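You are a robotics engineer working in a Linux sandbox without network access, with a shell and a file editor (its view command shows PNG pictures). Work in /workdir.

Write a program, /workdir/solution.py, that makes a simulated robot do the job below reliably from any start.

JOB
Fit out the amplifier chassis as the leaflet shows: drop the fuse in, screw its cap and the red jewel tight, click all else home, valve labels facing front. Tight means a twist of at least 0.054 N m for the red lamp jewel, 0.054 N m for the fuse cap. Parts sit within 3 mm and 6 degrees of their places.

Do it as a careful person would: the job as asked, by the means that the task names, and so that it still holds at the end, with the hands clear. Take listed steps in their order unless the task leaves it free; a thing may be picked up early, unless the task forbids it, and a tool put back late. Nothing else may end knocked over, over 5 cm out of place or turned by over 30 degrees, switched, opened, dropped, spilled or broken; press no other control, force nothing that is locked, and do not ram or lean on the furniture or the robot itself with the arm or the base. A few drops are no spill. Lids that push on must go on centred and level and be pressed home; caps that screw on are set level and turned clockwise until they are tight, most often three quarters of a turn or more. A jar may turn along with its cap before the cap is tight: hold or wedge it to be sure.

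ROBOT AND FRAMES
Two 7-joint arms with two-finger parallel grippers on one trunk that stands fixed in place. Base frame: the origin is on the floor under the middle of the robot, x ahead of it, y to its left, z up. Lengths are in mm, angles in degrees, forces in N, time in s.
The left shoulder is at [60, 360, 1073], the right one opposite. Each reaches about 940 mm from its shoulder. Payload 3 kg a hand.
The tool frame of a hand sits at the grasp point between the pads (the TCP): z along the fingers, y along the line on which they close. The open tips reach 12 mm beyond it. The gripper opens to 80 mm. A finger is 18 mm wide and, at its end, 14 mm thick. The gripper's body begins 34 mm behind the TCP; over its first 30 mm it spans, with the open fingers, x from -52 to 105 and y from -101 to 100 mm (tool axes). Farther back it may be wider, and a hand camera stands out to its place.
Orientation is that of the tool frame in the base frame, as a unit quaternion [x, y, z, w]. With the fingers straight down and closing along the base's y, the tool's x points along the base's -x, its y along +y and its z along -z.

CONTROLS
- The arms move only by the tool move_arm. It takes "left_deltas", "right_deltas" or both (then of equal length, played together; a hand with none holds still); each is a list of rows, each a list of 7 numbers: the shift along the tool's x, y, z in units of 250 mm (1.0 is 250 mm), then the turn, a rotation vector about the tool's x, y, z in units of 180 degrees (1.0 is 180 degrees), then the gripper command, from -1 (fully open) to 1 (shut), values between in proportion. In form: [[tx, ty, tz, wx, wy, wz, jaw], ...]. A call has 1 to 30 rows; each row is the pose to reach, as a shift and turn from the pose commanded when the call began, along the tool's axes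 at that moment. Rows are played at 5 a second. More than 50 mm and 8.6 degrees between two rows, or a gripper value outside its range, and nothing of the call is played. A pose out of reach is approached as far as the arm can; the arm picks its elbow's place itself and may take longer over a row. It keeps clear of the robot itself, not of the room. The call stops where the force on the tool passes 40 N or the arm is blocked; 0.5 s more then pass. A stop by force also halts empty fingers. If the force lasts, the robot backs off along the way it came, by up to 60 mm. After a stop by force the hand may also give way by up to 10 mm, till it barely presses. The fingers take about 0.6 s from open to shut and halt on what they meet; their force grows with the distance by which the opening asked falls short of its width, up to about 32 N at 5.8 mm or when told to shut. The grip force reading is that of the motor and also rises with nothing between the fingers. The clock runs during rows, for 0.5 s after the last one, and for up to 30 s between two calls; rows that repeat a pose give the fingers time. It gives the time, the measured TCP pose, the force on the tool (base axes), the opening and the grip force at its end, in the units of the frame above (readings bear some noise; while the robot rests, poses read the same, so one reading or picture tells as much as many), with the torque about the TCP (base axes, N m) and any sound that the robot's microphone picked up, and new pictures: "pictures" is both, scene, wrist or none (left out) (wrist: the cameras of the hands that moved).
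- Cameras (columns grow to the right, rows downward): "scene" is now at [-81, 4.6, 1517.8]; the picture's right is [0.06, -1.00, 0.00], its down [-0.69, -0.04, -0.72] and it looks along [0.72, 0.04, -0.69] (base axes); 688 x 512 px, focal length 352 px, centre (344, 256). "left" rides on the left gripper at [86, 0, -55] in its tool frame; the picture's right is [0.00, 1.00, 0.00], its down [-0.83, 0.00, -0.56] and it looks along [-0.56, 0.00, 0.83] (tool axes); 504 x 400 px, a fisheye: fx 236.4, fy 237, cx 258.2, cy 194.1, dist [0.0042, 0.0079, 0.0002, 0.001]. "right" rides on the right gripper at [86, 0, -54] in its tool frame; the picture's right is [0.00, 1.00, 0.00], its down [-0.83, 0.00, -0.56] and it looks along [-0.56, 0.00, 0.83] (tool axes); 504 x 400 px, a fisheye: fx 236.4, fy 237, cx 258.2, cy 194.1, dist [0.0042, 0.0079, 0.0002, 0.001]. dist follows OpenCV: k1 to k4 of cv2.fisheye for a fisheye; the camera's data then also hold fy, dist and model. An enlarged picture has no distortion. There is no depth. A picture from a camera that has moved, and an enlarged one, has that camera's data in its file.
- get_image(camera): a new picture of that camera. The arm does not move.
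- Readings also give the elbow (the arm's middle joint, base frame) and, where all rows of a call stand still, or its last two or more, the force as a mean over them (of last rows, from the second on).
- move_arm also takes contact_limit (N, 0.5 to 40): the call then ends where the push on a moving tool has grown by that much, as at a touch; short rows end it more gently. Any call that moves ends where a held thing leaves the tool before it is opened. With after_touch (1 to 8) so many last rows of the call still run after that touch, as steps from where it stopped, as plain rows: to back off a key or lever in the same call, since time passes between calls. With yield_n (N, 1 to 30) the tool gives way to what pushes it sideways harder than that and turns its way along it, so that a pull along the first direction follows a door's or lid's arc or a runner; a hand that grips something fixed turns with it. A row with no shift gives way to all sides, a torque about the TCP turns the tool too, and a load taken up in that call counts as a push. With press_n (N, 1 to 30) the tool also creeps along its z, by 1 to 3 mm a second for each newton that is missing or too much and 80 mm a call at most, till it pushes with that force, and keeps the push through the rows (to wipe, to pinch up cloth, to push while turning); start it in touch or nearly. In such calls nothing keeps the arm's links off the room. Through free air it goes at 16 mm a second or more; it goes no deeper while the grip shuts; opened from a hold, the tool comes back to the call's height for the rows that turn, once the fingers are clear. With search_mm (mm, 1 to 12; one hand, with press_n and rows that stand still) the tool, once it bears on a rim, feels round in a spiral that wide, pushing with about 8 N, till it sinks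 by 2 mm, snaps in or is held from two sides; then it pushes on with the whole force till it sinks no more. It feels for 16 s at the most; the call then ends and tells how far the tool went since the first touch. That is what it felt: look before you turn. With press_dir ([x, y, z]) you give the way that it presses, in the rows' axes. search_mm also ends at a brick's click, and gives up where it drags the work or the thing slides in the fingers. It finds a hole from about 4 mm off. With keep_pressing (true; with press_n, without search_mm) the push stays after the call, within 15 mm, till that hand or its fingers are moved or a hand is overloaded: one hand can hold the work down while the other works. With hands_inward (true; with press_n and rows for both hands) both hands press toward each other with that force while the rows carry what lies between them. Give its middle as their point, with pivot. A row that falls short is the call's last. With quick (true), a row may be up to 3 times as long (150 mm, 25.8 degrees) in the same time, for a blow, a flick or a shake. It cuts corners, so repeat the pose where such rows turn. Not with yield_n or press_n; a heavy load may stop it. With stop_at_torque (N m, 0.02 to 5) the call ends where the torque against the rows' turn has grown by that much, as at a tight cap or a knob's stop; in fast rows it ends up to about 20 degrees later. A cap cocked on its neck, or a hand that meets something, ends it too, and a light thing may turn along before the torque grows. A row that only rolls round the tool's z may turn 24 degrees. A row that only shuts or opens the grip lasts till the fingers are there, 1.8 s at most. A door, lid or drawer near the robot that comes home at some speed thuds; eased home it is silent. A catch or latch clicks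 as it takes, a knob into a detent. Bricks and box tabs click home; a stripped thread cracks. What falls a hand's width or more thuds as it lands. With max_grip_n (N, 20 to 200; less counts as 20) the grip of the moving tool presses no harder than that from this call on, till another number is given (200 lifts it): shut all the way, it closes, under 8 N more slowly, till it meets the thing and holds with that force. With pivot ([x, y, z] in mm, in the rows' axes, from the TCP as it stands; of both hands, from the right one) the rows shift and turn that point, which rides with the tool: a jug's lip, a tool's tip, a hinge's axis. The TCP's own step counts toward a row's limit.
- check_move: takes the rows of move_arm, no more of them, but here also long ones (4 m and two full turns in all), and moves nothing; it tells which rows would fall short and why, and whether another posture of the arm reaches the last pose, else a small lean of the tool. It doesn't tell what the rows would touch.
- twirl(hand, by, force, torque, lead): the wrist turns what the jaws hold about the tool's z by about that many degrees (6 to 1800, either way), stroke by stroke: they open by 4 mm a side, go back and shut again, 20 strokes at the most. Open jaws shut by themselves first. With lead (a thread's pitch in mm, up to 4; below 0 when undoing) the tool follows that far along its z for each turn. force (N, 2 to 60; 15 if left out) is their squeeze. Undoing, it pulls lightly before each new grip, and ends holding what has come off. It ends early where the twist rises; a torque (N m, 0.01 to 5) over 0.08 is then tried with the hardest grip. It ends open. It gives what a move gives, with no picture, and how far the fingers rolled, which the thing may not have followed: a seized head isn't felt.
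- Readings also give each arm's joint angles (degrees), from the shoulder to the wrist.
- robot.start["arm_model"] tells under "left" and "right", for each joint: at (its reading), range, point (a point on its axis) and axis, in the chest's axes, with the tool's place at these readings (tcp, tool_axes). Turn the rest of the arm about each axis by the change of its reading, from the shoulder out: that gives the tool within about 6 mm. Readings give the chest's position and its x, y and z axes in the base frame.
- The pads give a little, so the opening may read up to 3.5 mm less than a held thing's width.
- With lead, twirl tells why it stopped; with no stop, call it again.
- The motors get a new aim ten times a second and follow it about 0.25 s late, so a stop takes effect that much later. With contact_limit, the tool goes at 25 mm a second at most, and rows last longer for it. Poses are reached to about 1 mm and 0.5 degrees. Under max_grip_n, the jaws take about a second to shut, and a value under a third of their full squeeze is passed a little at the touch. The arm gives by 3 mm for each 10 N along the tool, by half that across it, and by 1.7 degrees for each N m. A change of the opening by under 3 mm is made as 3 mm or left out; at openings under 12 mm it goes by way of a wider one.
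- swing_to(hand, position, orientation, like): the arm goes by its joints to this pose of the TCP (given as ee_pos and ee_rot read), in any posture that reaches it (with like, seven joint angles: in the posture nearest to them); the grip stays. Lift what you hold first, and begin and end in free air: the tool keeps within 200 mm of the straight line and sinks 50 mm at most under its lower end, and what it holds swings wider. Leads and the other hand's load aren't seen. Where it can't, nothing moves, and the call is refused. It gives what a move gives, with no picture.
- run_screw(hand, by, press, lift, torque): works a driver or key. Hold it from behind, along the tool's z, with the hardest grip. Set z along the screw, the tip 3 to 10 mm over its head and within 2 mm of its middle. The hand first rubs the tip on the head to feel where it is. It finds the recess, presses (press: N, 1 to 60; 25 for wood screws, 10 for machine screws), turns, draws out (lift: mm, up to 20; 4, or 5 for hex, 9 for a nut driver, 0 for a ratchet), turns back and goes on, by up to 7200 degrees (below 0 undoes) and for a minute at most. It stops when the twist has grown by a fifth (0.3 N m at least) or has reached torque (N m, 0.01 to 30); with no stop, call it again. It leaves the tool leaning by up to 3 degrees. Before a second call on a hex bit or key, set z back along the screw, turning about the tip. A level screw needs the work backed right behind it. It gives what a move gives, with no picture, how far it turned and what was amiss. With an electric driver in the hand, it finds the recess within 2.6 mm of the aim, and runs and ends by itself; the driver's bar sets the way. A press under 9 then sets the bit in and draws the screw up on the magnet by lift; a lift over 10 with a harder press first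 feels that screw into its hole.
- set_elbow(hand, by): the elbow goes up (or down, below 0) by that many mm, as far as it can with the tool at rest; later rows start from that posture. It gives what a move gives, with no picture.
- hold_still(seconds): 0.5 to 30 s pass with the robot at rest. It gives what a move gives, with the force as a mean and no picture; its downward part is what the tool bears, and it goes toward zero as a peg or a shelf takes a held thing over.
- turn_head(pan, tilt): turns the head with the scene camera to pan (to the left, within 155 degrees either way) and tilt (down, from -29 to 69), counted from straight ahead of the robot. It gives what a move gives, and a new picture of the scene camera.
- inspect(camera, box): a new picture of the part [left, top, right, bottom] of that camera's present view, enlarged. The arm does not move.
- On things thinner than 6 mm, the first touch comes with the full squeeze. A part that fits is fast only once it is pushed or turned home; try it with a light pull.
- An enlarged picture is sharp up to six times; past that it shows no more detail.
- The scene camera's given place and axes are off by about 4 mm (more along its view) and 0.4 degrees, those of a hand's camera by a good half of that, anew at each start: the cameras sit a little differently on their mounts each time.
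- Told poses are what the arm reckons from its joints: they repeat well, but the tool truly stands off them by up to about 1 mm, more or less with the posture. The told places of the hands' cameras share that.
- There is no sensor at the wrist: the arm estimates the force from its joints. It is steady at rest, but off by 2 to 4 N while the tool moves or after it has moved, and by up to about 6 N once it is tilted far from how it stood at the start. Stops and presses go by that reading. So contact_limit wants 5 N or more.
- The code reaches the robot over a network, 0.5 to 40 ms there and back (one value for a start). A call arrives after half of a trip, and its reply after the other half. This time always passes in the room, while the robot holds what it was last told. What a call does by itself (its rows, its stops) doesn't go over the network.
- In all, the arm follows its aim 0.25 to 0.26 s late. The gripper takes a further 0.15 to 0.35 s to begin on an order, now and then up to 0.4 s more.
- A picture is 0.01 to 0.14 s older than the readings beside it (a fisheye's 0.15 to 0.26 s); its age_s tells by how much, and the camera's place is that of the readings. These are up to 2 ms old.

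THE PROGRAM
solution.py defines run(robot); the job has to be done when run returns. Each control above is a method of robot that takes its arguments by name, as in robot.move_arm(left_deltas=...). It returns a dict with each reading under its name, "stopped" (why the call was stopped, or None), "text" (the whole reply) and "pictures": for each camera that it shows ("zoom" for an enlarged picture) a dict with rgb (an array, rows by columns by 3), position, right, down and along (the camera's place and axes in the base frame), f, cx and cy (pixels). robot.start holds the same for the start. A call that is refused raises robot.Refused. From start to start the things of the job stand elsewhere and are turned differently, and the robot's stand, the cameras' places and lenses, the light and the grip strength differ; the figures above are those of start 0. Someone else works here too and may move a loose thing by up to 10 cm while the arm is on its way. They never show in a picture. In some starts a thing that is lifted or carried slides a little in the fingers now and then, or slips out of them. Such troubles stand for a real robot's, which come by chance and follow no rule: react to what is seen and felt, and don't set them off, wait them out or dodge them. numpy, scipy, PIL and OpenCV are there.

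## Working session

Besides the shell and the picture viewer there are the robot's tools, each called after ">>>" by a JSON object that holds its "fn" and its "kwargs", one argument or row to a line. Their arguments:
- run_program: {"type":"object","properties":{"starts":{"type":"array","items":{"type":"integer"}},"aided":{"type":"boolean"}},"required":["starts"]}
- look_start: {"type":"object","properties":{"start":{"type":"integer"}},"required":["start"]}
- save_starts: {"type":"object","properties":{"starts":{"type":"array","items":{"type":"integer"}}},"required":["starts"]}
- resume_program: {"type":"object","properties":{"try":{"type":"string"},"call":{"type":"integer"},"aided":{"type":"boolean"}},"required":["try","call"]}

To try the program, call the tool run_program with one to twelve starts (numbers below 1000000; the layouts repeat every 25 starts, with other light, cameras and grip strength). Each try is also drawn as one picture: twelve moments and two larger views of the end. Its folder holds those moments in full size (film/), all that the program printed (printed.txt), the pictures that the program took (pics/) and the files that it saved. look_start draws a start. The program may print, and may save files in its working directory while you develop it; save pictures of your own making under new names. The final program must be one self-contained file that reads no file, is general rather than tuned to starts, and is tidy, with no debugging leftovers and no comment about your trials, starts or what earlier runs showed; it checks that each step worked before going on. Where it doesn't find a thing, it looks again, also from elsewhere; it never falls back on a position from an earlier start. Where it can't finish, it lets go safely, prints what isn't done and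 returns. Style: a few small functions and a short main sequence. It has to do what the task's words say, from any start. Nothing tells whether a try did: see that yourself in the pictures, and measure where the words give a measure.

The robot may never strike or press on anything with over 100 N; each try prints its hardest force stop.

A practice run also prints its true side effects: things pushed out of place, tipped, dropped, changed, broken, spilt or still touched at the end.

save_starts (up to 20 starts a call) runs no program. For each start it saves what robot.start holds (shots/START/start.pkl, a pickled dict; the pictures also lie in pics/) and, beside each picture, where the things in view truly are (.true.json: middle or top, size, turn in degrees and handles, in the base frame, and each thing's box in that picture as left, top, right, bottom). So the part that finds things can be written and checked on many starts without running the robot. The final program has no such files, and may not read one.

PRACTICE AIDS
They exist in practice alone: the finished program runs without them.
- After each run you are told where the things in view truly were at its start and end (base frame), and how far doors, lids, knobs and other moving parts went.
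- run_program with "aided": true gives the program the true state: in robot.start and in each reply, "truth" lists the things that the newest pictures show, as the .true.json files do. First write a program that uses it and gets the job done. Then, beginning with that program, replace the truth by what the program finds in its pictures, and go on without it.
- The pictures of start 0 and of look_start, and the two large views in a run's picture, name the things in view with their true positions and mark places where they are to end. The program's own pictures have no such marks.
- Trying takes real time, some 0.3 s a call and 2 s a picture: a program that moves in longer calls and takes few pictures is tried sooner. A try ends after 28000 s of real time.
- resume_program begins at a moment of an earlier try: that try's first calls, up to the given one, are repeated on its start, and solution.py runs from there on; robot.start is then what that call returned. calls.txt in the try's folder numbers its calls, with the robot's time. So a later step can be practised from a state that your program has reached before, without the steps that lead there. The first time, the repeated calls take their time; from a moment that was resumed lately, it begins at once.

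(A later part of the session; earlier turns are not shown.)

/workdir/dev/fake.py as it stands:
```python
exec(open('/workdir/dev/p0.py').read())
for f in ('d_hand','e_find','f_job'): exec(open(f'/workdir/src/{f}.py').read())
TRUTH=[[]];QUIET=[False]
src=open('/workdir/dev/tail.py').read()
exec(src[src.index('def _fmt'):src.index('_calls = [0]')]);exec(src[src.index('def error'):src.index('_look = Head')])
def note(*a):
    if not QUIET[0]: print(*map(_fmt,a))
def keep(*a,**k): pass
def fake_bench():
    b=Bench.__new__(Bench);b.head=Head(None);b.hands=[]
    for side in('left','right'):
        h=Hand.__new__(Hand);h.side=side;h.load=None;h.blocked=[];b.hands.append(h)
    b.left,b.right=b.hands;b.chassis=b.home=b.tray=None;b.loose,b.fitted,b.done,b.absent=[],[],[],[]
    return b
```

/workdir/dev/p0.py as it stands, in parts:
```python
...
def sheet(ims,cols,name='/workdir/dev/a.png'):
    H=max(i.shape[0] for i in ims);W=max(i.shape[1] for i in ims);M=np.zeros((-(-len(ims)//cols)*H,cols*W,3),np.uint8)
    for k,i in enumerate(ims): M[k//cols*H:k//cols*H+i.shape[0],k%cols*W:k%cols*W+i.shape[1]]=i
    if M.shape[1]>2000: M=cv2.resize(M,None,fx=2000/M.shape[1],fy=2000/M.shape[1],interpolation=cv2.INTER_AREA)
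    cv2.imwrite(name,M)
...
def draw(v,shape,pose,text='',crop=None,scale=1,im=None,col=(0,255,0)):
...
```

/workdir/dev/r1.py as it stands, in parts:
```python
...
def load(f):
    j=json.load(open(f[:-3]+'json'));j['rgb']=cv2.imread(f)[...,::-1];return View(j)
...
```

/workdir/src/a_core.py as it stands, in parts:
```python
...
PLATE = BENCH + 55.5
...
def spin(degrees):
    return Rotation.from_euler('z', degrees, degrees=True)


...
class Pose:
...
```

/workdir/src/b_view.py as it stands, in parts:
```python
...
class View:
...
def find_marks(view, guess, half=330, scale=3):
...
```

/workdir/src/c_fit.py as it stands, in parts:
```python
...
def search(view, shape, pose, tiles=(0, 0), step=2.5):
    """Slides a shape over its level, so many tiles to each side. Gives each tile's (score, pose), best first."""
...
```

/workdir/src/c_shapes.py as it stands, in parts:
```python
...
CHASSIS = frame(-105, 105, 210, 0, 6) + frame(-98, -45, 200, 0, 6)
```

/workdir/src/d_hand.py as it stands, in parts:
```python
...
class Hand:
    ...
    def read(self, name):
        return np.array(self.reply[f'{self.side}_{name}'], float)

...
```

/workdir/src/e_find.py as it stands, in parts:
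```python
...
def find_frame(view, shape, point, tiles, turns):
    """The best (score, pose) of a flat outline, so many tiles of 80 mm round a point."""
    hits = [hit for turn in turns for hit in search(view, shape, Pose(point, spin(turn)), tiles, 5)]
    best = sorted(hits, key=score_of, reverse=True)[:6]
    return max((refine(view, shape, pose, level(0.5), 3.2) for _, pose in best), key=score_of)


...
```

>>> {"fn": "run_program", "kwargs": {
  "starts": [120,167,200,201,204,205,207,208,210,211,213,215],
  "aided": true
}}

```text
start 120: the program ran to its end; ended at 1678 s after 1046 calls; force stops 1, the hardest at 40 N; side effects: none; picture: runs/049_start120/film.png
truly, at the start (base frame, mm): small valve middle [738.0, 577.0, 776.0], turned -95.0 degrees; small valve middle [733.0, 515.0, 776.0], turned -95.0 degrees; small valve middle [728.0, 453.0, 776.0], turned -95.0 degrees; black based valve middle [823.0, 569.0, 802.0], turned -95.0 degrees; black based valve middle [818.0, 508.0, 802.0], turned -95.0 degrees; rectifier valve middle [812.0, 446.0, 808.0], turned -95.0 degrees; screening can middle [804.0, -98.0, 776.0], turned -92.0 degrees; screening can middle [802.0, -162.0, 776.0], turned -92.0 degrees; screening can middle [800.0, -226.0, 776.0], turned -92.0 degrees; blue smoothing capacitor middle [870.0, -124.0, 777.0], turned -92.0 degrees; blue smoothing capacitor middle [868.0, -204.0, 777.0], turned -92.0 degrees; amplifier knob middle [711.0, -91.0, 754.0], turned -92.0 degrees; amplifier knob middle [755.0, -138.0, 754.0], turned -92.0 degrees; red lamp jewel middle [706.0, -163.0, 758.0], turned -92.0 degrees; fuse cap middle [753.0, -190.0, 758.0], turned -92.0 degrees; chassis parts tray middle [794.0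, -162.0, 749.0], turned -92.0 degrees
truly, at the end (base frame, mm): small valve middle [907.0, 340.0, 824.0], turned -92.0 degrees; small valve middle [905.0, 275.0, 824.0], turned -92.0 degrees; small valve middle [904.0, 210.0, 824.0], turned -91.0 degrees; black based valve middle [978.0, 252.0, 850.0], turned -90.0 degrees; black based valve middle [977.0, 181.0, 850.0], turned -92.0 degrees; rectifier valve middle [976.0, 104.0, 857.0], turned -92.0 degrees; screening can middle [904.0, 210.0, 827.0], turned -139.0 degrees; screening can middle [905.0, 275.0, 827.0], turned -94.0 degrees; screening can middle [906.0, 340.0, 827.0], turned -93.0 degrees; blue smoothing capacitor middle [902.0, 132.0, 827.0], turned -142.0 degrees; blue smoothing capacitor middle [897.0, 62.0, 827.0], turned -93.0 degrees; amplifier knob middle [844.0, 241.0, 806.0], turned -76.0 degrees; amplifier knob middle [845.0, 308.0, 806.0], turned -93.0 degrees; red lamp jewel middle [838.0, 88.0, 810.0], turned -94.0 degrees; fuse cap middle [843.0, 5.0, 819.0], turned -93.0 degrees; hand microphone middle [533.0, 620.0, 774.0], turned 94.0 degrees

start 167: the program ran to its end; ended at 1723 s after 1099 calls; force stops 4, the hardest at 40 N; side effects: none; picture: runs/049_start167/film.png
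truly, at the start (base frame, mm): small valve middle [741.0, 579.0, 776.0], turned -94.0 degrees; small valve middle [736.0, 517.0, 776.0], turned -94.0 degrees; small valve middle [732.0, 455.0, 776.0], turned -94.0 degrees; black based valve middle [826.0, 572.0, 802.0], turned -94.0 degrees; black based valve middle [821.0, 510.0, 802.0], turned -94.0 degrees; rectifier valve middle [816.0, 448.0, 808.0], turned -94.0 degrees; screening can middle [819.0, -109.0, 776.0], turned -89.0 degrees; screening can middle [820.0, -173.0, 776.0], turned -89.0 degrees; screening can middle [821.0, -237.0, 776.0], turned -89.0 degrees; blue smoothing capacitor middle [887.0, -132.0, 777.0], turned -89.0 degrees; blue smoothing capacitor middle [887.0, -212.0, 777.0], turned -89.0 degrees; amplifier knob middle [726.0, -106.0, 754.0], turned -89.0 degrees; amplifier knob middle [772.0, -151.0, 754.0], turned -89.0 degrees; red lamp jewel middle [724.0, -178.0, 758.0], turned -89.0 degrees; fuse cap middle [772.0, -203.0, 758.0], turned -89.0 degrees; valve stand middle [781.0, 513.0, 751.0], turned -94.0 degrees
truly, at the end (base frame, mm): small valve middle [908.0, 336.0, 824.0], turned -92.0 degrees; small valve middle [906.0, 271.0, 824.0], turned -91.0 degrees; small valve middle [905.0, 206.0, 824.0], turned -92.0 degrees; black based valve middle [980.0, 248.0, 850.0], turned -92.0 degrees; black based valve middle [978.0, 176.0, 850.0], turned -91.0 degrees; rectifier valve middle [976.0, 100.0, 856.0], turned -91.0 degrees; screening can middle [904.0, 206.0, 827.0], turned -139.0 degrees; screening can middle [906.0, 271.0, 827.0], turned -77.0 degrees; screening can middle [908.0, 336.0, 827.0], turned -76.0 degrees; blue smoothing capacitor middle [903.0, 128.0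, 827.0], turned -91.0 degrees; blue smoothing capacitor middle [897.0, 58.0, 827.0], turned -90.0 degrees; amplifier knob middle [845.0, 237.0, 806.0], turned -123.0 degrees; amplifier knob middle [847.0, 304.0, 806.0], turned -108.0 degrees; red lamp jewel middle [838.0, 85.0, 810.0], turned -79.0 degrees; fuse cap middle [843.0, 1.0, 819.0], turned -87.0 degrees; hand microphone middle [534.0, 619.0, 774.0], turned 94.0 degrees
Trouble: something is in the way of the left hand
Trouble: the left hand falls short of its goal

start 200: the program ran to its end; ended at 1652 s after 1039 calls; force stops 4, the hardest at 44 N; side effects: none; picture: runs/049_start200/film.png
truly, at the start (base frame, mm): small valve middle [686.0, 626.0, 776.0], turned -91.0 degrees; small valve middle [685.0, 564.0, 776.0], turned -91.0 degrees; small valve middle [684.0, 502.0, 776.0], turned -91.0 degrees; black based valve middle [771.0, 624.0, 802.0], turned -91.0 degrees; black based valve middle [770.0, 562.0, 802.0], turned -91.0 degrees; rectifier valve middle [769.0, 500.0, 808.0], turned -91.0 degrees; screening can middle [748.0, -51.0, 776.0], turned -90.0 degrees; screening can middle [748.0, -115.0, 776.0], turned -90.0 degrees; screening can middle [748.0, -179.0, 776.0], turned -90.0 degrees; blue smoothing capacitor middle [815.0, -75.0, 777.0], turned -90.0 degrees; blue smoothing capacitor middle [815.0, -155.0, 777.0], turned -90.0 degrees; amplifier knob middle [796.0, -242.0, 748.0], turned 106.0 degrees; amplifier knob middle [700.0, -93.0, 754.0], turned -90.0 degrees; red lamp jewel middle [652.0, -119.0, 758.0], turned -90.0 degrees; fuse cap middle [700.0, -145.0, 758.0], turned -90.0 degrees; chassis parts tray middle [740.0, -115.0, 749.0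], turned -90.0 degrees
truly, at the end (base frame, mm): small valve middle [864.0, 389.0, 824.0], turned -91.0 degrees; small valve middle [862.0, 325.0, 824.0], turned -92.0 degrees; small valve middle [860.0, 259.0, 824.0], turned -92.0 degrees; black based valve middle [935.0, 301.0, 850.0], turned -92.0 degrees; black based valve middle [932.0, 229.0, 850.0], turned -92.0 degrees; rectifier valve middle [929.0, 153.0, 857.0], turned -92.0 degrees; screening can middle [859.0, 260.0, 827.0], turned -107.0 degrees; screening can middle [862.0, 325.0, 827.0], turned -60.0 degrees; screening can middle [864.0, 389.0, 827.0], turned -92.0 degrees; blue smoothing capacitor middle [856.0, 182.0, 827.0], turned -41.0 degrees; blue smoothing capacitor middle [849.0, 112.0, 827.0], turned -92.0 degrees; amplifier knob middle [803.0, 359.0, 806.0], turned 23.0 degrees; amplifier knob middle [800.0, 292.0, 806.0], turned -92.0 degrees; red lamp jewel middle [791.0, 139.0, 810.0], turned -111.0 degrees; fuse cap middle [795.0, 56.0, 819.0], turned -92.0 degrees; hand microphone middle [484.0, 669.0, 774.0], turned 94.0 degrees
Trouble: the blue smoothing capacitor is not where it was
Trouble: stopped in row 3 (right hand): the held thing left the tool; the commanded pose is now the measured one

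start 201: the program ran to its end; ended at 1314 s after 825 calls; force stops 2, the hardest at 42 N; side effects: none; picture: runs/049_start201/film.png
truly, at the start (base frame, mm): small valve middle [641.0, 623.0, 776.0], turned -83.0 degrees; small valve middle [649.0, 562.0, 776.0], turned -83.0 degrees; small valve middle [657.0, 500.0, 776.0], turned -83.0 degrees; black based valve middle [726.0, 634.0, 802.0], turned -83.0 degrees; black based valve middle [733.0, 572.0, 802.0], turned -83.0 degrees; rectifier valve middle [741.0, 511.0, 808.0], turned -83.0 degrees; screening can middle [704.0, -50.0, 776.0], turned -91.0 degrees; screening can middle [703.0, -114.0, 776.0], turned -91.0 degrees; screening can middle [702.0, -178.0, 776.0], turned -91.0 degrees; blue smoothing capacitor middle [771.0, -75.0, 777.0], turned -91.0 degrees; blue smoothing capacitor middle [770.0, -155.0, 777.0], turned -91.0 degrees; amplifier knob middle [780.0, -241.0, 748.0], turned -117.0 degrees; amplifier knob middle [656.0, -91.0, 754.0], turned -91.0 degrees; red lamp jewel middle [607.0, -116.0, 758.0], turned -91.0 degrees; fuse cap middle [655.0, -143.0, 758.0], turned -91.0 degrees; chassis parts tray middle [695.0, -113.0, 749.0], turned -91.0 degrees
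truly, at the end (base frame, mm): small valve middle [809.0, 388.0, 824.0], turned -92.0 degrees; small valve middle [807.0, 323.0, 824.0], turned -92.0 degrees; small valve middle [806.0, 258.0, 824.0], turned -91.0 degrees; black based valve middle [881.0, 300.0, 850.0], turned -92.0 degrees; black based valve middle [879.0, 228.0, 850.0], turned -92.0 degrees; rectifier valve middle [877.0, 152.0, 857.0], turned -92.0 degrees; screening can middle [805.0, 258.0, 827.0], turned -140.0 degrees; screening can middle [807.0, 323.0, 827.0], turned -92.0 degrees; screening can middle [809.0, 388.0, 827.0], turned -60.0 degrees; blue smoothing capacitor middle [803.0, 180.0, 827.0], turned -85.0 degrees; blue smoothing capacitor middle [798.0, 110.0, 827.0], turned -93.0 degrees; amplifier knob middle [748.0, 356.0, 806.0], turned 164.0 degrees; amplifier knob middle [746.0, 289.0, 806.0], turned -92.0 degrees; red lamp jewel middle [739.0, 136.0, 810.0], turned -90.0 degrees; fuse cap middle [744.0, 53.0, 819.0], turned -93.0 degrees; hand microphone middle [434.0, 669.0, 774.0], turned 94.0 degrees
Trouble: the blue smoothing capacitor is not where it was

start 204: the program ran to its end; ended at 1529 s after 949 calls; force stops 1, the hardest at 40 N; side effects: none; picture: runs/049_start204/film.png
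truly, at the start (base frame, mm): small valve middle [684.0, 578.0, 776.0], turned -93.0 degrees; small valve middle [682.0, 516.0, 776.0], turned -93.0 degrees; small valve middle [679.0, 454.0, 776.0], turned -93.0 degrees; black based valve middle [769.0, 574.0, 802.0], turned -93.0 degrees; black based valve middle [766.0, 512.0, 802.0], turned -93.0 degrees; rectifier valve middle [764.0, 450.0, 808.0], turned -93.0 degrees; screening can middle [743.0, -102.0, 776.0], turned -91.0 degrees; screening can middle [741.0, -166.0, 776.0], turned -91.0 degrees; screening can middle [740.0, -230.0, 776.0], turned -91.0 degrees; blue smoothing capacitor middle [809.0, -128.0, 777.0], turned -91.0 degrees; blue smoothing capacitor middle [807.0, -208.0, 777.0], turned -91.0 degrees; amplifier knob middle [650.0, -96.0, 754.0], turned -91.0 degrees; amplifier knob middle [694.0, -143.0, 754.0], turned -91.0 degrees; red lamp jewel middle [645.0, -168.0, 758.0], turned -91.0 degrees; fuse cap middle [693.0, -195.0, 758.0], turned -91.0 degrees; chassis parts tray middle [733.0, -166.0, 749.0], turned -91.0 degrees
truly, at the end (base frame, mm): small valve middle [860.0, 342.0, 824.0], turned -89.0 degrees; small valve middle [860.0, 276.0, 824.0], turned -90.0 degrees; small valve middle [860.0, 212.0, 824.0], turned -92.0 degrees; black based valve middle [934.0, 255.0, 850.0], turned -90.0 degrees; black based valve middle [933.0, 183.0, 850.0], turned -90.0 degrees; rectifier valve middle [933.0, 107.0, 856.0], turned -90.0 degrees; screening can middle [860.0, 212.0, 827.0], turned -92.0 degrees; screening can middle [860.0, 277.0, 827.0], turned -92.0 degrees; screening can middle [860.0, 342.0, 827.0], turned -99.0 degrees; blue smoothing capacitor middle [859.0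, 134.0, 827.0], turned -99.0 degrees; blue smoothing capacitor middle [855.0, 64.0, 827.0], turned -92.0 degrees; amplifier knob middle [800.0, 242.0, 806.0], turned -107.0 degrees; amplifier knob middle [800.0, 309.0, 806.0], turned -76.0 degrees; red lamp jewel middle [796.0, 89.0, 810.0], turned -89.0 degrees; fuse cap middle [803.0, 6.0, 819.0], turned -89.0 degrees; hand microphone middle [484.0, 619.0, 774.0], turned 94.0 degrees
Trouble: the blue smoothing capacitor is not where it was

start 205: the program ran to its end; ended at 1738 s after 1077 calls; force stops 4, the hardest at 40 N; side effects: none; picture: runs/049_start205/film.png
truly, at the start (base frame, mm): small valve middle [728.0, 590.0, 776.0], turned -92.0 degrees; small valve middle [726.0, 528.0, 776.0], turned -92.0 degrees; small valve middle [724.0, 466.0, 776.0], turned -92.0 degrees; black based valve middle [813.0, 587.0, 802.0], turned -92.0 degrees; black based valve middle [811.0, 525.0, 802.0], turned -92.0 degrees; rectifier valve middle [809.0, 463.0, 808.0], turned -92.0 degrees; screening can middle [776.0, -125.0, 776.0], turned -91.0 degrees; screening can middle [775.0, -189.0, 776.0], turned -91.0 degrees; screening can middle [773.0, -253.0, 776.0], turned -91.0 degrees; blue smoothing capacitor middle [842.0, -150.0, 777.0], turned -91.0 degrees; blue smoothing capacitor middle [841.0, -230.0, 777.0], turned -91.0 degrees; amplifier knob middle [683.0, -119.0, 754.0], turned -91.0 degrees; amplifier knob middle [727.0, -166.0, 754.0], turned -91.0 degrees; red lamp jewel middle [679.0, -191.0, 758.0], turned -91.0 degrees; fuse cap middle [726.0, -218.0, 758.0], turned -91.0 degrees; chassis parts tray middle [767.0, -189.0, 749.0], turned -91.0 degrees
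truly, at the end (base frame, mm): small valve middle [909.0, 336.0, 824.0], turned -91.0 degrees; small valve middle [909.0, 271.0, 824.0], turned -90.0 degrees; small valve middle [909.0, 206.0, 824.0], turned -90.0 degrees; black based valve middle [983.0, 250.0, 850.0], turned -90.0 degrees; black based valve middle [983.0, 178.0, 850.0], turned -90.0 degrees; rectifier valve middle [983.0, 102.0, 856.0], turned -90.0 degrees; screening can middle [909.0, 206.0, 827.0], turned -45.0 degrees; screening can middle [909.0, 271.0, 827.0], turned -91.0 degrees; screening can middle [909.0, 336.0, 827.0], turned -92.0 degrees; blue smoothing capacitor middle [909.0, 128.0, 827.0], turned -76.0 degrees; blue smoothing capacitor middle [904.0, 58.0, 827.0], turned -92.0 degrees; amplifier knob middle [849.0, 236.0, 806.0], turned -92.0 degrees; amplifier knob middle [849.0, 303.0, 806.0], turned -60.0 degrees; red lamp jewel middle [845.0, 83.0, 810.0], turned -125.0 degrees; fuse cap middle [852.0, 0.0, 819.0], turned -90.0 degrees; hand microphone middle [534.0, 619.0, 774.0], turned 94.0 degrees
Trouble: the fuse cap is not where it was

start 207: the program ran to its end; ended at 11527 s after 6062 calls; force stops 12, the hardest at 200 N; side effects: kit chassis was pushed out of place; picture: runs/049_start207/film.png
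truly, at the start (base frame, mm): small valve middle [638.0, 635.0, 776.0], turned -86.0 degrees; small valve middle [643.0, 573.0, 776.0], turned -86.0 degrees; small valve middle [648.0, 511.0, 776.0], turned -86.0 degrees; black based valve middle [723.0, 641.0, 802.0], turned -86.0 degrees; black based valve middle [728.0, 579.0, 802.0], turned -86.0 degrees; rectifier valve middle [732.0, 517.0, 808.0], turned -86.0 degrees; screening can middle [702.0, -61.0, 776.0], turned -90.0 degrees; screening can middle [701.0, -125.0, 776.0], turned -90.0 degrees; screening can middle [701.0, -189.0, 776.0], turned -90.0 degrees; blue smoothing capacitor middle [769.0, -85.0, 777.0], turned -90.0 degrees; blue smoothing capacitor middle [768.0, -165.0, 777.0], turned -90.0 degrees; amplifier knob middle [609.0, -56.0, 754.0], turned -90.0 degrees; amplifier knob middle [654.0, -103.0, 754.0], turned -90.0 degrees; red lamp jewel middle [605.0, -128.0, 758.0], turned -90.0 degrees; fuse cap middle [653.0, -155.0, 758.0], turned -90.0 degrees; chassis parts tray middle [693.0, -125.0, 749.0], turned -90.0 degrees
truly, at the end (base frame, mm): small valve middle [639.0, 635.0, 776.0], turned -86.0 degrees; small valve middle [643.0, 573.0, 776.0], turned -86.0 degrees; small valve middle [648.0, 511.0, 776.0], turned -86.0 degrees; black based valve middle [723.0, 641.0, 802.0], turned -86.0 degrees; black based valve middle [729.0, 578.0, 802.0], turned -81.0 degrees; rectifier valve middle [737.0, 517.0, 808.0], turned -108.0 degrees; screening can middle [685.0, -105.0, 776.0], turned -34.0 degrees; screening can middle [700.0, -132.0, 776.0], turned -82.0 degrees; screening can middle [701.0, -188.0, 776.0], turned -91.0 degrees; blue smoothing capacitor middle [782.0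, -91.0, 764.0], turned 156.0 degrees; blue smoothing capacitor middle [766.0, -172.0, 777.0], turned -91.0 degrees; amplifier knob middle [609.0, -55.0, 754.0], turned -91.0 degrees; amplifier knob middle [654.0, -102.0, 754.0], turned -91.0 degrees; red lamp jewel middle [605.0, -127.0, 758.0], turned -92.0 degrees; fuse cap middle [653.0, -154.0, 758.0], turned -91.0 degrees; hand microphone middle [433.0, 670.0, 774.0], turned 94.0 degrees
the small valve is out of reach
Trouble: the small valve is out of reach
Trouble: the small valve is out of reach
Trouble: the small valve is out of reach
Trouble: the small valve is out of reach
Trouble: the small valve is out of reach
Trouble: the small valve is out of reach
Trouble: the small valve is out of reach
Trouble: the blue smoothing capacitor is not where it was
Trouble: no blue smoothing capacitor is to be seen
Trouble: the seat of the blue smoothing capacitor is not where it was
Trouble: no blue smoothing capacitor is to be seen
Trouble: no blue smoothing capacitor is to be seen
Trouble: no blue smoothing capacitor is to be seen
Trouble: the seat of the rectifier valve is not where it was
Trouble: the seat of the rectifier valve is not where it was
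Trouble: stopped in row 4 (left hand): the held thing left the tool; the commanded pose is now the measured one
Trouble: the seat of the black based valve is not where it was
Trouble: the seat of the black based valve is not where it was
Trouble: the seat of the black based valve is not where it was
Trouble: the seat of the black based valve is not where it was
Trouble: the black based valve is not where it was
Trouble: the seat of the black based valve is not where it was
Trouble: stopped in row 2 (left hand): the force on the tool passed its limit at 156 N (the readings are from after the stop); the commanded pose is now the measured one
Trouble: stopped in row 2 (left hand): the force on the tool passed its limit at 200 N (the readings are from after the stop); the commanded pose is now the measured one
Trouble: stopped in row 2 (left hand): the force on the tool passed its limit at 153 N (the readings are from after the stop); the commanded pose is now the measured one
Not done: the chassis is not back in its place
Not done: the cartridge fuse at (-68, -168)
Not done: the fuse cap at (-68, -168)
Not done: the red lamp jewel at (-75, -85)
Not done: the amplifier knob at (-72, 68)
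Not done: the amplifier knob at (-72, 135)
Not done: the small valve at (-12, 38)
Not done: the small valve at (-12, 103)
Not done: the small valve at (-12, 168)
Not done: the screening can at (-12, 38)
Not done: the screening can at (-12, 103)
Not done: the screening can at (-12, 168)
Not done: the blue smoothing capacitor at (-12, -40)
Not done: the blue smoothing capacitor at (-16, -110)
Not done: the rectifier valve at (62, -66)
Not done: the black based valve at (62, 10)
Not done: the black based valve at (62, 82)

start 208: the program ran to its end; ended at 1363 s after 865 calls; force stops 2, the hardest at 43 N; side effects: none; picture: runs/049_start208/film.png
truly, at the start (base frame, mm): cartridge fuse middle [592.0, -222.0, 762.0], turned -94.0 degrees; small valve middle [653.0, 588.0, 776.0], turned -92.0 degrees; small valve middle [652.0, 526.0, 776.0], turned -92.0 degrees; small valve middle [650.0, 464.0, 776.0], turned -92.0 degrees; black based valve middle [738.0, 586.0, 802.0], turned -92.0 degrees; black based valve middle [737.0, 524.0, 802.0], turned -92.0 degrees; rectifier valve middle [735.0, 462.0, 808.0], turned -92.0 degrees; screening can middle [683.0, -100.0, 776.0], turned -94.0 degrees; screening can middle [679.0, -164.0, 776.0], turned -94.0 degrees; screening can middle [675.0, -227.0, 776.0], turned -94.0 degrees; blue smoothing capacitor middle [748.0, -128.0, 777.0], turned -94.0 degrees; blue smoothing capacitor middle [743.0, -208.0, 777.0], turned -94.0 degrees; amplifier knob middle [590.0, -90.0, 754.0], turned -94.0 degrees; amplifier knob middle [632.0, -139.0, 754.0], turned -94.0 degrees; red lamp jewel middle [583.0, -161.0, 758.0], turned -94.0 degrees; fuse cap middle [629.0, -190.0, 758.0], turned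 -94.0 degrees
truly, at the end (base frame, mm): cartridge fuse middle [754.0, 8.0, 811.0], turned -97.0 degrees; small valve middle [810.0, 344.0, 824.0], turned -91.0 degrees; small valve middle [810.0, 279.0, 824.0], turned -92.0 degrees; small valve middle [810.0, 214.0, 824.0], turned -89.0 degrees; black based valve middle [885.0, 258.0, 850.0], turned -90.0 degrees; black based valve middle [885.0, 186.0, 850.0], turned -90.0 degrees; rectifier valve middle [885.0, 110.0, 856.0], turned -90.0 degrees; screening can middle [810.0, 214.0, 827.0], turned -75.0 degrees; screening can middle [810.0, 279.0, 827.0], turned -77.0 degrees; screening can middle [810.0, 344.0, 827.0], turned -75.0 degrees; blue smoothing capacitor middle [810.0, 136.0, 827.0], turned -110.0 degrees; blue smoothing capacitor middle [806.0, 66.0, 827.0], turned -94.0 degrees; amplifier knob middle [750.0, 244.0, 806.0], turned -94.0 degrees; amplifier knob middle [750.0, 311.0, 806.0], turned -94.0 degrees; red lamp jewel middle [747.0, 91.0, 810.0], turned -93.0 degrees; fuse cap middle [754.0, 8.0, 819.0], turned -90.0 degrees
Trouble: stopped in row 1 (left hand): the force on the tool passed its limit at 40 N (the readings are from after the stop); the commanded pose is now the measured one

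start 210: the program ran to its end; ended at 1278 s after 804 calls; force stops 2, the hardest at 40 N; side effects: none; picture: runs/049_start210/film.png
truly, at the start (base frame, mm): small valve middle [642.0, 612.0, 776.0], turned -89.0 degrees; small valve middle [643.0, 550.0, 776.0], turned -89.0 degrees; small valve middle [645.0, 488.0, 776.0], turned -89.0 degrees; black based valve middle [727.0, 614.0, 802.0], turned -89.0 degrees; black based valve middle [728.0, 552.0, 802.0], turned -89.0 degrees; rectifier valve middle [730.0, 490.0, 808.0], turned -89.0 degrees; screening can middle [713.0, -63.0, 776.0], turned -90.0 degrees; screening can middle [713.0, -127.0, 776.0], turned -90.0 degrees; screening can middle [712.0, -191.0, 776.0], turned -90.0 degrees; blue smoothing capacitor middle [780.0, -87.0, 777.0], turned -90.0 degrees; blue smoothing capacitor middle [779.0, -167.0, 777.0], turned -90.0 degrees; amplifier knob middle [620.0, -59.0, 754.0], turned -90.0 degrees; amplifier knob middle [665.0, -105.0, 754.0], turned -90.0 degrees; red lamp jewel middle [617.0, -131.0, 758.0], turned -90.0 degrees; fuse cap middle [665.0, -157.0, 758.0], turned -90.0 degrees; chassis parts tray middle [705.0, -127.0, 749.0], turned -90.0 degrees
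truly, at the end (base frame, mm): small valve middle [803.0, 390.0, 824.0], turned -90.0 degrees; small valve middle [804.0, 325.0, 824.0], turned -89.0 degrees; small valve middle [805.0, 261.0, 824.0], turned -89.0 degrees; black based valve middle [878.0, 305.0, 850.0], turned -88.0 degrees; black based valve middle [879.0, 233.0, 850.0], turned -89.0 degrees; rectifier valve middle [880.0, 157.0, 856.0], turned -89.0 degrees; screening can middle [805.0, 261.0, 827.0], turned -89.0 degrees; screening can middle [804.0, 326.0, 827.0], turned -57.0 degrees; screening can middle [803.0, 391.0, 827.0], turned -41.0 degrees; blue smoothing capacitor middle [806.0, 183.0, 827.0], turned -73.0 degrees; blue smoothing capacitor middle [803.0, 113.0, 827.0], turned -89.0 degrees; amplifier knob middle [744.0, 290.0, 806.0], turned -89.0 degrees; amplifier knob middle [744.0, 357.0, 806.0], turned -89.0 degrees; red lamp jewel middle [743.0, 137.0, 810.0], turned -82.0 degrees; fuse cap middle [752.0, 54.0, 819.0], turned -89.0 degrees; hand microphone middle [434.0, 669.0, 774.0], turned 94.0 degrees

start 211: the program ran to its end; ended at 1248 s after 757 calls; force stops 1, the hardest at 40 N; side effects: none; picture: runs/049_start211/film.png
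truly, at the start (base frame, mm): small valve middle [666.0, 567.0, 776.0], turned -94.0 degrees; small valve middle [662.0, 505.0, 776.0], turned -94.0 degrees; small valve middle [658.0, 443.0, 776.0], turned -94.0 degrees; black based valve middle [751.0, 562.0, 802.0], turned -94.0 degrees; black based valve middle [747.0, 500.0, 802.0], turned -94.0 degrees; rectifier valve middle [743.0, 438.0, 808.0], turned -94.0 degrees; screening can middle [683.0, -109.0, 776.0], turned -92.0 degrees; screening can middle [681.0, -172.0, 776.0], turned -92.0 degrees; screening can middle [679.0, -236.0, 776.0], turned -92.0 degrees; blue smoothing capacitor middle [749.0, -135.0, 777.0], turned -92.0 degrees; blue smoothing capacitor middle [747.0, -215.0, 777.0], turned -92.0 degrees; amplifier knob middle [590.0, -101.0, 754.0], turned -92.0 degrees; amplifier knob middle [634.0, -149.0, 754.0], turned -92.0 degrees; red lamp jewel middle [585.0, -173.0, 758.0], turned -92.0 degrees; fuse cap middle [632.0, -201.0, 758.0], turned -92.0 degrees; chassis parts tray middle [673.0, -172.0, 749.0], turned -92.0 degrees
truly, at the end (base frame, mm): small valve middle [797.0, 341.0, 824.0], turned -88.0 degrees; small valve middle [799.0, 276.0, 824.0], turned -88.0 degrees; small valve middle [801.0, 211.0, 824.0], turned -89.0 degrees; black based valve middle [874.0, 257.0, 850.0], turned -89.0 degrees; black based valve middle [875.0, 185.0, 850.0], turned -89.0 degrees; rectifier valve middle [877.0, 109.0, 856.0], turned -89.0 degrees; screening can middle [800.0, 211.0, 827.0], turned -59.0 degrees; screening can middle [799.0, 276.0, 827.0], turned -91.0 degrees; screening can middle [797.0, 341.0, 827.0], turned -92.0 degrees; blue smoothing capacitor middle [802.0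, 133.0, 827.0], turned -91.0 degrees; blue smoothing capacitor middle [800.0, 63.0, 827.0], turned -91.0 degrees; amplifier knob middle [740.0, 240.0, 806.0], turned -91.0 degrees; amplifier knob middle [738.0, 307.0, 806.0], turned -91.0 degrees; red lamp jewel middle [740.0, 87.0, 810.0], turned -90.0 degrees; fuse cap middle [749.0, 4.0, 819.0], turned -86.0 degrees; hand microphone middle [433.0, 620.0, 774.0], turned 94.0 degrees

start 213: the program ran to its end; ended at 1362 s after 839 calls; force stops 3, the hardest at 45 N; side effects: none; picture: runs/049_start213/film.png
truly, at the start (base frame, mm): small valve middle [652.0, 587.0, 776.0], turned -100.0 degrees; small valve middle [641.0, 526.0, 776.0], turned -100.0 degrees; small valve middle [630.0, 465.0, 776.0], turned -100.0 degrees; black based valve middle [736.0, 572.0, 802.0], turned -100.0 degrees; black based valve middle [725.0, 511.0, 802.0], turned -100.0 degrees; rectifier valve middle [714.0, 450.0, 808.0], turned -100.0 degrees; screening can middle [684.0, -103.0, 776.0], turned -91.0 degrees; screening can middle [683.0, -167.0, 776.0], turned -91.0 degrees; screening can middle [682.0, -231.0, 776.0], turned -91.0 degrees; blue smoothing capacitor middle [751.0, -128.0, 777.0], turned -91.0 degrees; blue smoothing capacitor middle [749.0, -208.0, 777.0], turned -91.0 degrees; amplifier knob middle [591.0, -97.0, 754.0], turned -91.0 degrees; amplifier knob middle [636.0, -144.0, 754.0], turned -91.0 degrees; red lamp jewel middle [587.0, -169.0, 758.0], turned -91.0 degrees; fuse cap middle [635.0, -196.0, 758.0], turned -91.0 degrees; chassis parts tray middle [675.0, -167.0, 749.0], turned -91.0 degrees
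truly, at the end (base frame, mm): small valve middle [809.0, 340.0, 824.0], turned -91.0 degrees; small valve middle [809.0, 275.0, 824.0], turned -89.0 degrees; small valve middle [809.0, 210.0, 824.0], turned -90.0 degrees; black based valve middle [883.0, 253.0, 850.0], turned -90.0 degrees; black based valve middle [882.0, 181.0, 850.0], turned -91.0 degrees; rectifier valve middle [882.0, 105.0, 856.0], turned -90.0 degrees; screening can middle [808.0, 210.0, 827.0], turned -75.0 degrees; screening can middle [809.0, 275.0, 827.0], turned -91.0 degrees; screening can middle [809.0, 340.0, 827.0], turned -91.0 degrees; blue smoothing capacitor middle [808.0, 132.0, 827.0], turned -107.0 degrees; blue smoothing capacitor middle [804.0, 62.0, 827.0], turned -91.0 degrees; amplifier knob middle [749.0, 240.0, 806.0], turned -91.0 degrees; amplifier knob middle [749.0, 307.0, 806.0], turned -92.0 degrees; red lamp jewel middle [745.0, 87.0, 810.0], turned -88.0 degrees; fuse cap middle [751.0, 4.0, 819.0], turned -87.0 degrees; hand microphone middle [433.0, 620.0, 774.0], turned 94.0 degrees

start 215: the program ran to its end; ended at 1304 s after 808 calls; force stops 0; side effects: none; picture: runs/049_start215/film.png
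truly, at the start (base frame, mm): small valve middle [636.0, 630.0, 776.0], turned -92.0 degrees; small valve middle [634.0, 568.0, 776.0], turned -92.0 degrees; small valve middle [632.0, 506.0, 776.0], turned -92.0 degrees; black based valve middle [721.0, 627.0, 802.0], turned -92.0 degrees; black based valve middle [719.0, 565.0, 802.0], turned -92.0 degrees; rectifier valve middle [717.0, 503.0, 808.0], turned -92.0 degrees; screening can middle [710.0, -61.0, 776.0], turned -86.0 degrees; screening can middle [714.0, -125.0, 776.0], turned -86.0 degrees; screening can middle [719.0, -189.0, 776.0], turned -86.0 degrees; blue smoothing capacitor middle [778.0, -80.0, 777.0], turned -86.0 degrees; blue smoothing capacitor middle [784.0, -160.0, 777.0], turned -86.0 degrees; amplifier knob middle [617.0, -63.0, 754.0], turned -86.0 degrees; amplifier knob middle [665.0, -106.0, 754.0], turned -86.0 degrees; red lamp jewel middle [619.0, -135.0, 758.0], turned -86.0 degrees; fuse cap middle [668.0, -158.0, 758.0], turned -86.0 degrees; amplifier chassis middle [820.0, 220.0, 803.0], turned -90.0 degrees
truly, at the end (base frame, mm): cartridge fuse middle [754.0, 51.0, 811.0], turned -97.0 degrees; small valve middle [806.0, 387.0, 824.0], turned -90.0 degrees; small valve middle [807.0, 322.0, 824.0], turned -89.0 degrees; small valve middle [808.0, 257.0, 824.0], turned -88.0 degrees; black based valve middle [881.0, 302.0, 850.0], turned -90.0 degrees; black based valve middle [882.0, 230.0, 850.0], turned -90.0 degrees; rectifier valve middle [883.0, 154.0, 857.0], turned -89.0 degrees; screening can middle [808.0, 257.0, 827.0], turned -85.0 degrees; screening can middle [807.0, 322.0, 827.0], turned -53.0 degrees; screening can middle [806.0, 387.0, 827.0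], turned -84.0 degrees; blue smoothing capacitor middle [809.0, 179.0, 827.0], turned -133.0 degrees; blue smoothing capacitor middle [805.0, 109.0, 827.0], turned -85.0 degrees; amplifier knob middle [747.0, 286.0, 806.0], turned -84.0 degrees; amplifier knob middle [747.0, 353.0, 806.0], turned -84.0 degrees; red lamp jewel middle [746.0, 133.0, 810.0], turned -78.0 degrees; fuse cap middle [754.0, 50.0, 819.0], turned -80.0 degrees
```

```bash
cd /workdir && cut -c1-230 runs/049_start207/notes.txt | grep -v "found" | head -70
```

```text
#9 unwound left [-32.4 -15.7 0.7 134.5 0.2 61.2 -31.8] [450.1 600 1079.7][-0 180 0]
#14 unwound right [-5.8 -27.9 0 145.3 0 62.6 -5.9] [449.6 -399.9 1080][0.1 180 0]
#16 scene chassis 0.61 [826.4 220.4 795.5] -0.50 [825.3 223.1 795.5]
#20 chassis [818.8 219.7 795.5] -0.24
#27 pulled (-72 68) 42.62 [21.8 -5.2 1.7]
#34 chassis [785.6 223.5 795.5] 5.15
#44 pulled (-68 -168) 45 [19.7 12.8 1.5]
#51 chassis [765.5 218.9 795.5] 0.06
#60 pulled (-72 68) 30.50 [22.1 -3.4 -0.1]
#67 chassis [742.2 221.6 795.5] 3.95
#77 pulled (-68 -168) 38.16 [19.5 9 1.8]
#84 chassis [724.7 219.4 795.5] -0.54
#96 calibrated left 3 [-6 0.5 -0.9 -0 2.4 -3.4 6.2 3.9 4.2] [730.9 223.3 795.5] 3.64
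#101 unwound left [-31.9 -15.7 0.2 134.6 0.3 61.1 -31.6] [449.9 600.7 1079.5][-44.8 179.8 -45.2]
#112 calibrated right 3 [-0.3 -2.1 2.9 -0.2 0 0.1 -4.8 -3 -4.1] [726.3 220 795.5] -0.50
#117 unwound right [-6 -27.9 0.2 145.4 -0.1 62.5 -5.7] [449.9 -400.2 1079.8][-90.1 179.8 -89.9]
#119 scene chassis 0.42 [664.4 221.2 795.5] -0.80 [579.1 221.5 795.5]
#129 tray 0.39 [754.9 -113.4 752] -0.80
#137 survey 16 ()
#137 plan cartridge fuse 0.00 right 0 0 0
#141 located cartridge fuse 0.14 [24.9 -24.3 0] 0.00 None
#141 TROUBLE the cartridge fuse is not where it was [450.2 600.7 1079.3] [679.8 -177.7 828]
#151 scene chassis 0.43 [730.4 232.6 795.5] -0.80 [645.1 232.3 795.5]
#159 tray 0.39 [755.1 -117.6 752] -0.80
#208 survey 16 ()
#208 plan cartridge fuse 2.00 left 0 0 0
#215 located cartridge fuse 0.42 [0.5 -0.1 0] 0.00 (err [4.7 0.1 -6] 0 0.00)
#219 grip cartridge fuse left [6] [0.1 -0.7 2.2]
#226 held SLID 0.40 0.51 [0 -0.2 3.2] (err [4.8 -0.1 -3] 1 -0.00)
#227 seat 0.03 [3.4 3 0]
#227 TROUBLE the seat of the cartridge fuse is not where it was [673.7 55.8 882.4] [450.2 -400 1079.6]
#233 held  0.26 0.27 [-0 0.4 -0.2] (err [4.5 0.2 -3.2] 1 0.00)
#248 unwound left [-31.2 -15.7 -0.4 134.5 0 61.4 -31.7] [450.1 599.5 1079.7][-116.6 179.7 -116.5]
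#250 scene chassis 0.43 [730.6 228.2 795.5] -0.80 [645.5 228.1 795.5]
#258 tray 0.39 [754.9 -117.8 752] -0.70
#307 survey 16 ()
#307 plan cartridge fuse 2.00 left 0 0 0
#314 located cartridge fuse 0.41 [1.1 0.5 0] 0.00 (err [5.1 0.9 -6] 0 0.00)
#320 grip cartridge fuse left [5.7] [1.7 1.2 5.3]
#327 held SLID 0.37 0.42 [0 -0.8 3] (err [5.1 0.3 -3.2] 1 0.00)
#328 seat 0.03 [3.6 2.6 0]
#328 TROUBLE the seat of the cartridge fuse is not where it was [673.6 55.3 883.3] [449.2 -400.3 1079.5]
#334 held  0.34 0.35 [0 0.4 -1.2] (err [6.7 -0.1 -4.5] 1 0.00)
#350 unwound left [-30.2 -15.7 -1.4 134.6 -0.4 61.1 -31.2] [450.1 600 1079.9][45 179.8 45]
#352 scene chassis 0.43 [730.4 228.2 795.5] -0.80 [645.1 227.9 795.5]
#360 tray 0.39 [755.1 -117 752] -0.90
#411 survey 16 ()
#411 plan red lamp jewel 0.00 left 0 0 0
#418 located red lamp jewel 0.12 [-13.7 15.7 0] 0.00 None
#418 TROUBLE the red lamp jewel is not where it was [668.5 -120.7 818.8] [450.1 -399.5 1079.3]
#430 scene chassis 0.43 [730.4 228.2 795.5] -0.80 [645.1 227.9 795.5]
#440 tray 0.39 [754.9 -116.8 752] -0.90
#489 survey 16 ()
#489 plan red lamp jewel 24.65 left 8 0 0
#496 located red lamp jewel 0.12 [-10.5 -3.9 0] 0.00 None
#496 TROUBLE the red lamp jewel is not where it was [624.2 -52.4 814.9] [449.6 -400.1 1080.7]
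#505 unwound left [-30.8 -15.7 -0.7 134.3 -0.3 61.6 -31.3] [450 599.8 1080.5][180 179.7 180]
#507 scene chassis 0.43 [730.4 228.4 795.5] -0.80 [645.3 228.1 795.5]
#516 tray 0.39 [754.9 -116.6 752] -0.90
#567 survey 16 ()
#567 plan red lamp jewel 0.00 left 0 0 0
#574 located red lamp jewel 0.29 [-0.7 -2.3 0] 0.00 (err [4.2 -0.7 -6.2] 0 0.00)
#574 TROUBLE the red lamp jewel is not where it was [609.9 -125.8 813.6] [449.7 -399.7 1080.3]
#586 scene chassis 0.43 [730.4 228.6 795.5] -0.80 [645.1 228.3 795.5]
#596 tray 0.39 [755.3 -117.2 752] -1.00
#642 survey 16 ()
#642 plan amplifier knob 12.20 left 0 -32 0
#649 located amplifier knob 0.07 [-0.1 12.5 0] 0.00 None
#649 TROUBLE the amplifier knob is not where it was [672.9 -48.3 812.8] [449.8 -399.6 1079.9]
#660 scene chassis 0.43 [730.6 228.2 795.5] -0.80 [645.5 228.3 795.5]
```

View /workdir/runs/049_start207/film.png

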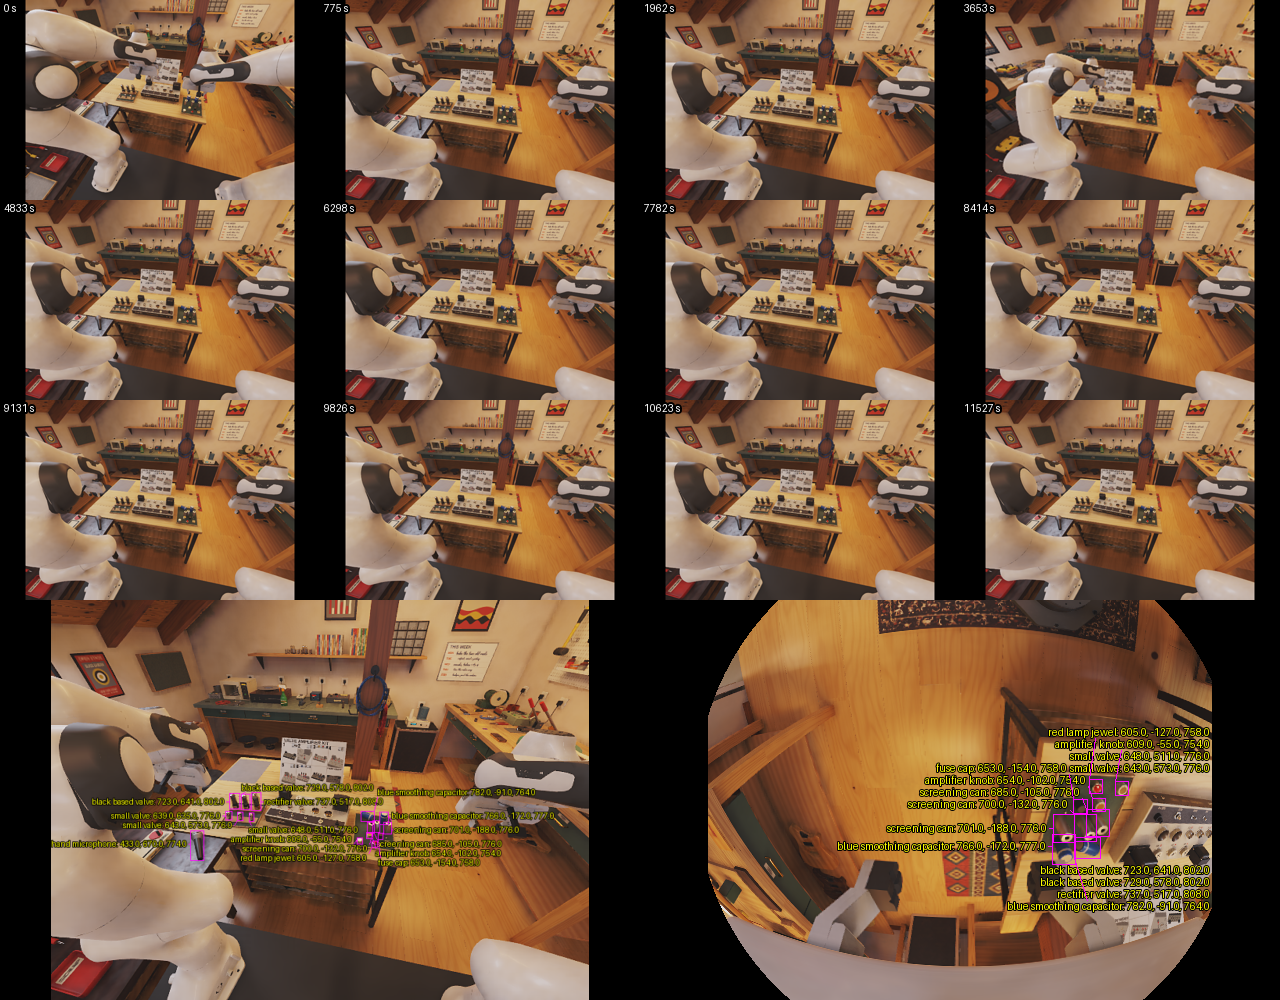

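```bash
cd /workdir && export OMP_NUM_THREADS=1 && grep -h "real time" runs/049_*/notes.txt | cut -c1-80; grep -h calibrated runs/04[069]_*/notes.txt | python3 -c "
import sys,re,numpy as np
A=np.array([[float(x) for x in re.search(r'\[(.*?)\]',l)[1].split()] for l in sys.stdin]); print(len(A)); print(np.sort(abs(A),0)[-4:])"; grep -h "scene chassis" runs/04[069]_*/notes.txt | awk '{print $4}' | sort | uniq -c | tr '\n' ' '; echo; grep -n "inspect" runs/049_start207/calls.txt | head -14 | tr '\n' ' '; ls runs/049_start207/pics | head -50 | grep png | tr '\n' ' '; grep -n "TROUBLE\|back\|pushed" runs/049_start207/notes.txt | tail -8 | cut -c1-250
```

```text
#1046 real time 1665.84 cpu 43.30
#1099 real time 1736.07 cpu 71.01
#1039 real time 1706.95 cpu 143.39
#825 real time 1357.02 cpu 49.52
#949 real time 1553.19 cpu 50.88
#1077 real time 1724.33 cpu 56.24
#6062 real time 19300.52 cpu 10873.92
#865 real time 1404.87 cpu 52.10
#804 real time 1305.11 cpu 39.73
#757 real time 1298.59 cpu 36.45
#839 real time 1394.26 cpu 40.91
#808 real time 1390.15 cpu 39.19
72
[[3.2 3.1 5.1 0.4 0.3 0.3 3.1 3.5 0.5]
 [3.6 3.4 5.7 0.4 0.3 0.3 3.3 3.9 0.7]
 [4.3 3.6 6.3 0.4 0.3 0.3 4.8 4.3 4.1]
 [6.  4.5 7.9 0.4 2.4 3.4 6.2 5.6 4.2]]
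     14 0.42      58 0.43       1 0.51       6 0.53       2 0.54       2 0.55       3 0.56       3 0.57       9 0.58       5 0.59      12 0.60      11 0.61       8 0.62       6 0.63       4 0.64       9 0.65      12 0.66       6 0.67       1 0.68       3 0.69       2 0.70       2 0.71       1 0.72       1 0.73       2 0.74       1 0.76 
16:16 19.4 s inspect 20:20 24.8 s inspect 34:34 46.5 s inspect 51:51 71.9 s inspect 67:67 95.0 s inspect 84:84 120.0 s inspect 88:88 124.2 s inspect 92:92 129.4 s inspect 96:96 134.8 s inspect 107:107 150.5 s inspect 109:109 153.5 s inspect 112:112 157.8 s inspect 119:119 168.2 s inspect 124:124 174.6 s inspect 000_left.png 000_right.png 000_scene.png 001_left.png 003_right.png 018_scene.png 019_zoom.png 024_zoom.png 042_zoom.png 063_zoom.png 083_zoom.png 1000_zoom.png 1004_zoom.png 1012_zoom.png 1022_scene.png 1023_zoom.png 1028_zoom.png 1033_zoom.png 1034_zoom.png 1035_zoom.png 1036_zoom.png 1037_zoom.png 1038_zoom.png 1039_zoom.png 1040_zoom.png 1707:#6001 back [-79.8 10.2 0] 1.07
1708:#6006 pushed 197 26 26 [-16.5 5.1 4.9] [28.3 1.7 7.7]
1709:#6012 back [-70.4 10.4 0] -1.31
1711:#6015 TROUBLE stopped in row 2 (left hand): the force on the tool passed its limit at 156 N (the readings are from after the stop); the commanded pose is now the measured one [651.3 35.3 823.3] [449.6 -400.2 1080.2]
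1713:#6029 back [-70.2 9.6 0] -1.31
1715:#6032 TROUBLE stopped in row 2 (left hand): the force on the tool passed its limit at 200 N (the readings are from after the stop); the commanded pose is now the measured one [651 34.3 823.3] [449.9 -399.8 1080.4]
1717:#6047 back [-70.6 9.1 0] -1.33
1719:#6050 TROUBLE stopped in row 2 (left hand): the force on the tool passed its limit at 153 N (the readings are from after the stop); the commanded pose is now the measured one [651 34.2 823.4] [450.1 -399.7 1080.5]
```

```bash
cd /workdir && export OMP_NUM_THREADS=1 && cat > dev/x6.py <<'EOF'
exec(open('/workdir/dev/fake.py').read())
import json
run='runs/049_start207'
def pic(f):
    j=json.load(open(f[:-4]+'.json')); j['rgb']=cv2.imread(f)[...,::-1]; return j
Z=sorted(glob.glob(run+'/pics/*_zoom.png'),key=lambda f:int(os.path.basename(f).split('_')[0]))
S=sorted(glob.glob(run+'/pics/*_scene.png'),key=lambda f:int(os.path.basename(f).split('_')[0]))
print(list(pic(Z[6])))
ims=[]; ch=Pose([724.7,219.4,PLATE],spin(-.54))
for f in Z[6:12]:
    v=View(pic(f)); r=find_marks(v,ch); im=cv2.imread(f)
    print(f,r and (r[0].p,round(r[0].yaw,1),len(r[1]),int((r[1][:,0]>-40).sum())))
    if r:
        for u in r[2]: cv2.circle(im,tuple(map(int,u)),6,(0,255,0),1)
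    ims.append(im)
w=View(pic(S[2]))
for c,t in (([830,180,PLATE],(3,3)),([725,220,PLATE],(0,0))):
    s,p=find_frame(w,CHASSIS,c,t,(-4,0,4)); print('whole',s,p.p)
v=View(pic(Z[12])); s,p=find_frame(v,CHASSIS,np.array([579.1,221.5,PLATE]),(1,1),(-4,0,4)); print(s,p.p); ims.append(draw(v,CHASSIS,p))
print(find_frame(v,CHASSIS,np.array([725,221.5,PLATE]),(1,1),(-4,0,4))[0])
ims.append(draw(w,CHASSIS,find_frame(w,CHASSIS,[830,180,PLATE],(3,3),(-4,0,4))[1]))
sheet(ims,4)
EOF
python3 dev/x6.py
```

```text
['position', 'right', 'down', 'along', 'f', 'cx', 'cy', 'age_s', 'rgb']
runs/049_start207/pics/108_zoom.png (array([726.1, 219.1, 795.5]), np.float64(-0.6), 28, 6)
runs/049_start207/pics/113_zoom.png (array([725.6, 219.5, 795.5]), np.float64(-0.5), 28, 6)
runs/049_start207/pics/118_zoom.png (array([725. , 219.1, 795.5]), np.float64(-0.5), 28, 6)
runs/049_start207/pics/131_zoom.png (array([727.2, 221.5, 795.5]), np.float64(-0.4), 26, 4)
runs/049_start207/pics/133_zoom.png (array([727.9, 222.7, 795.5]), np.float64(-0.4), 25, 4)
runs/049_start207/pics/136_zoom.png (array([727.6, 224. , 795.5]), np.float64(-0.3), 24, 4)
whole 0.5069066430995358 [585.1 222.3 795.5]
whole 0.4661926361292405 [731.3 229.3 795.5]
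0.3883140394202838 [670.8 222.2 795.5]
0.6593797371443421
```

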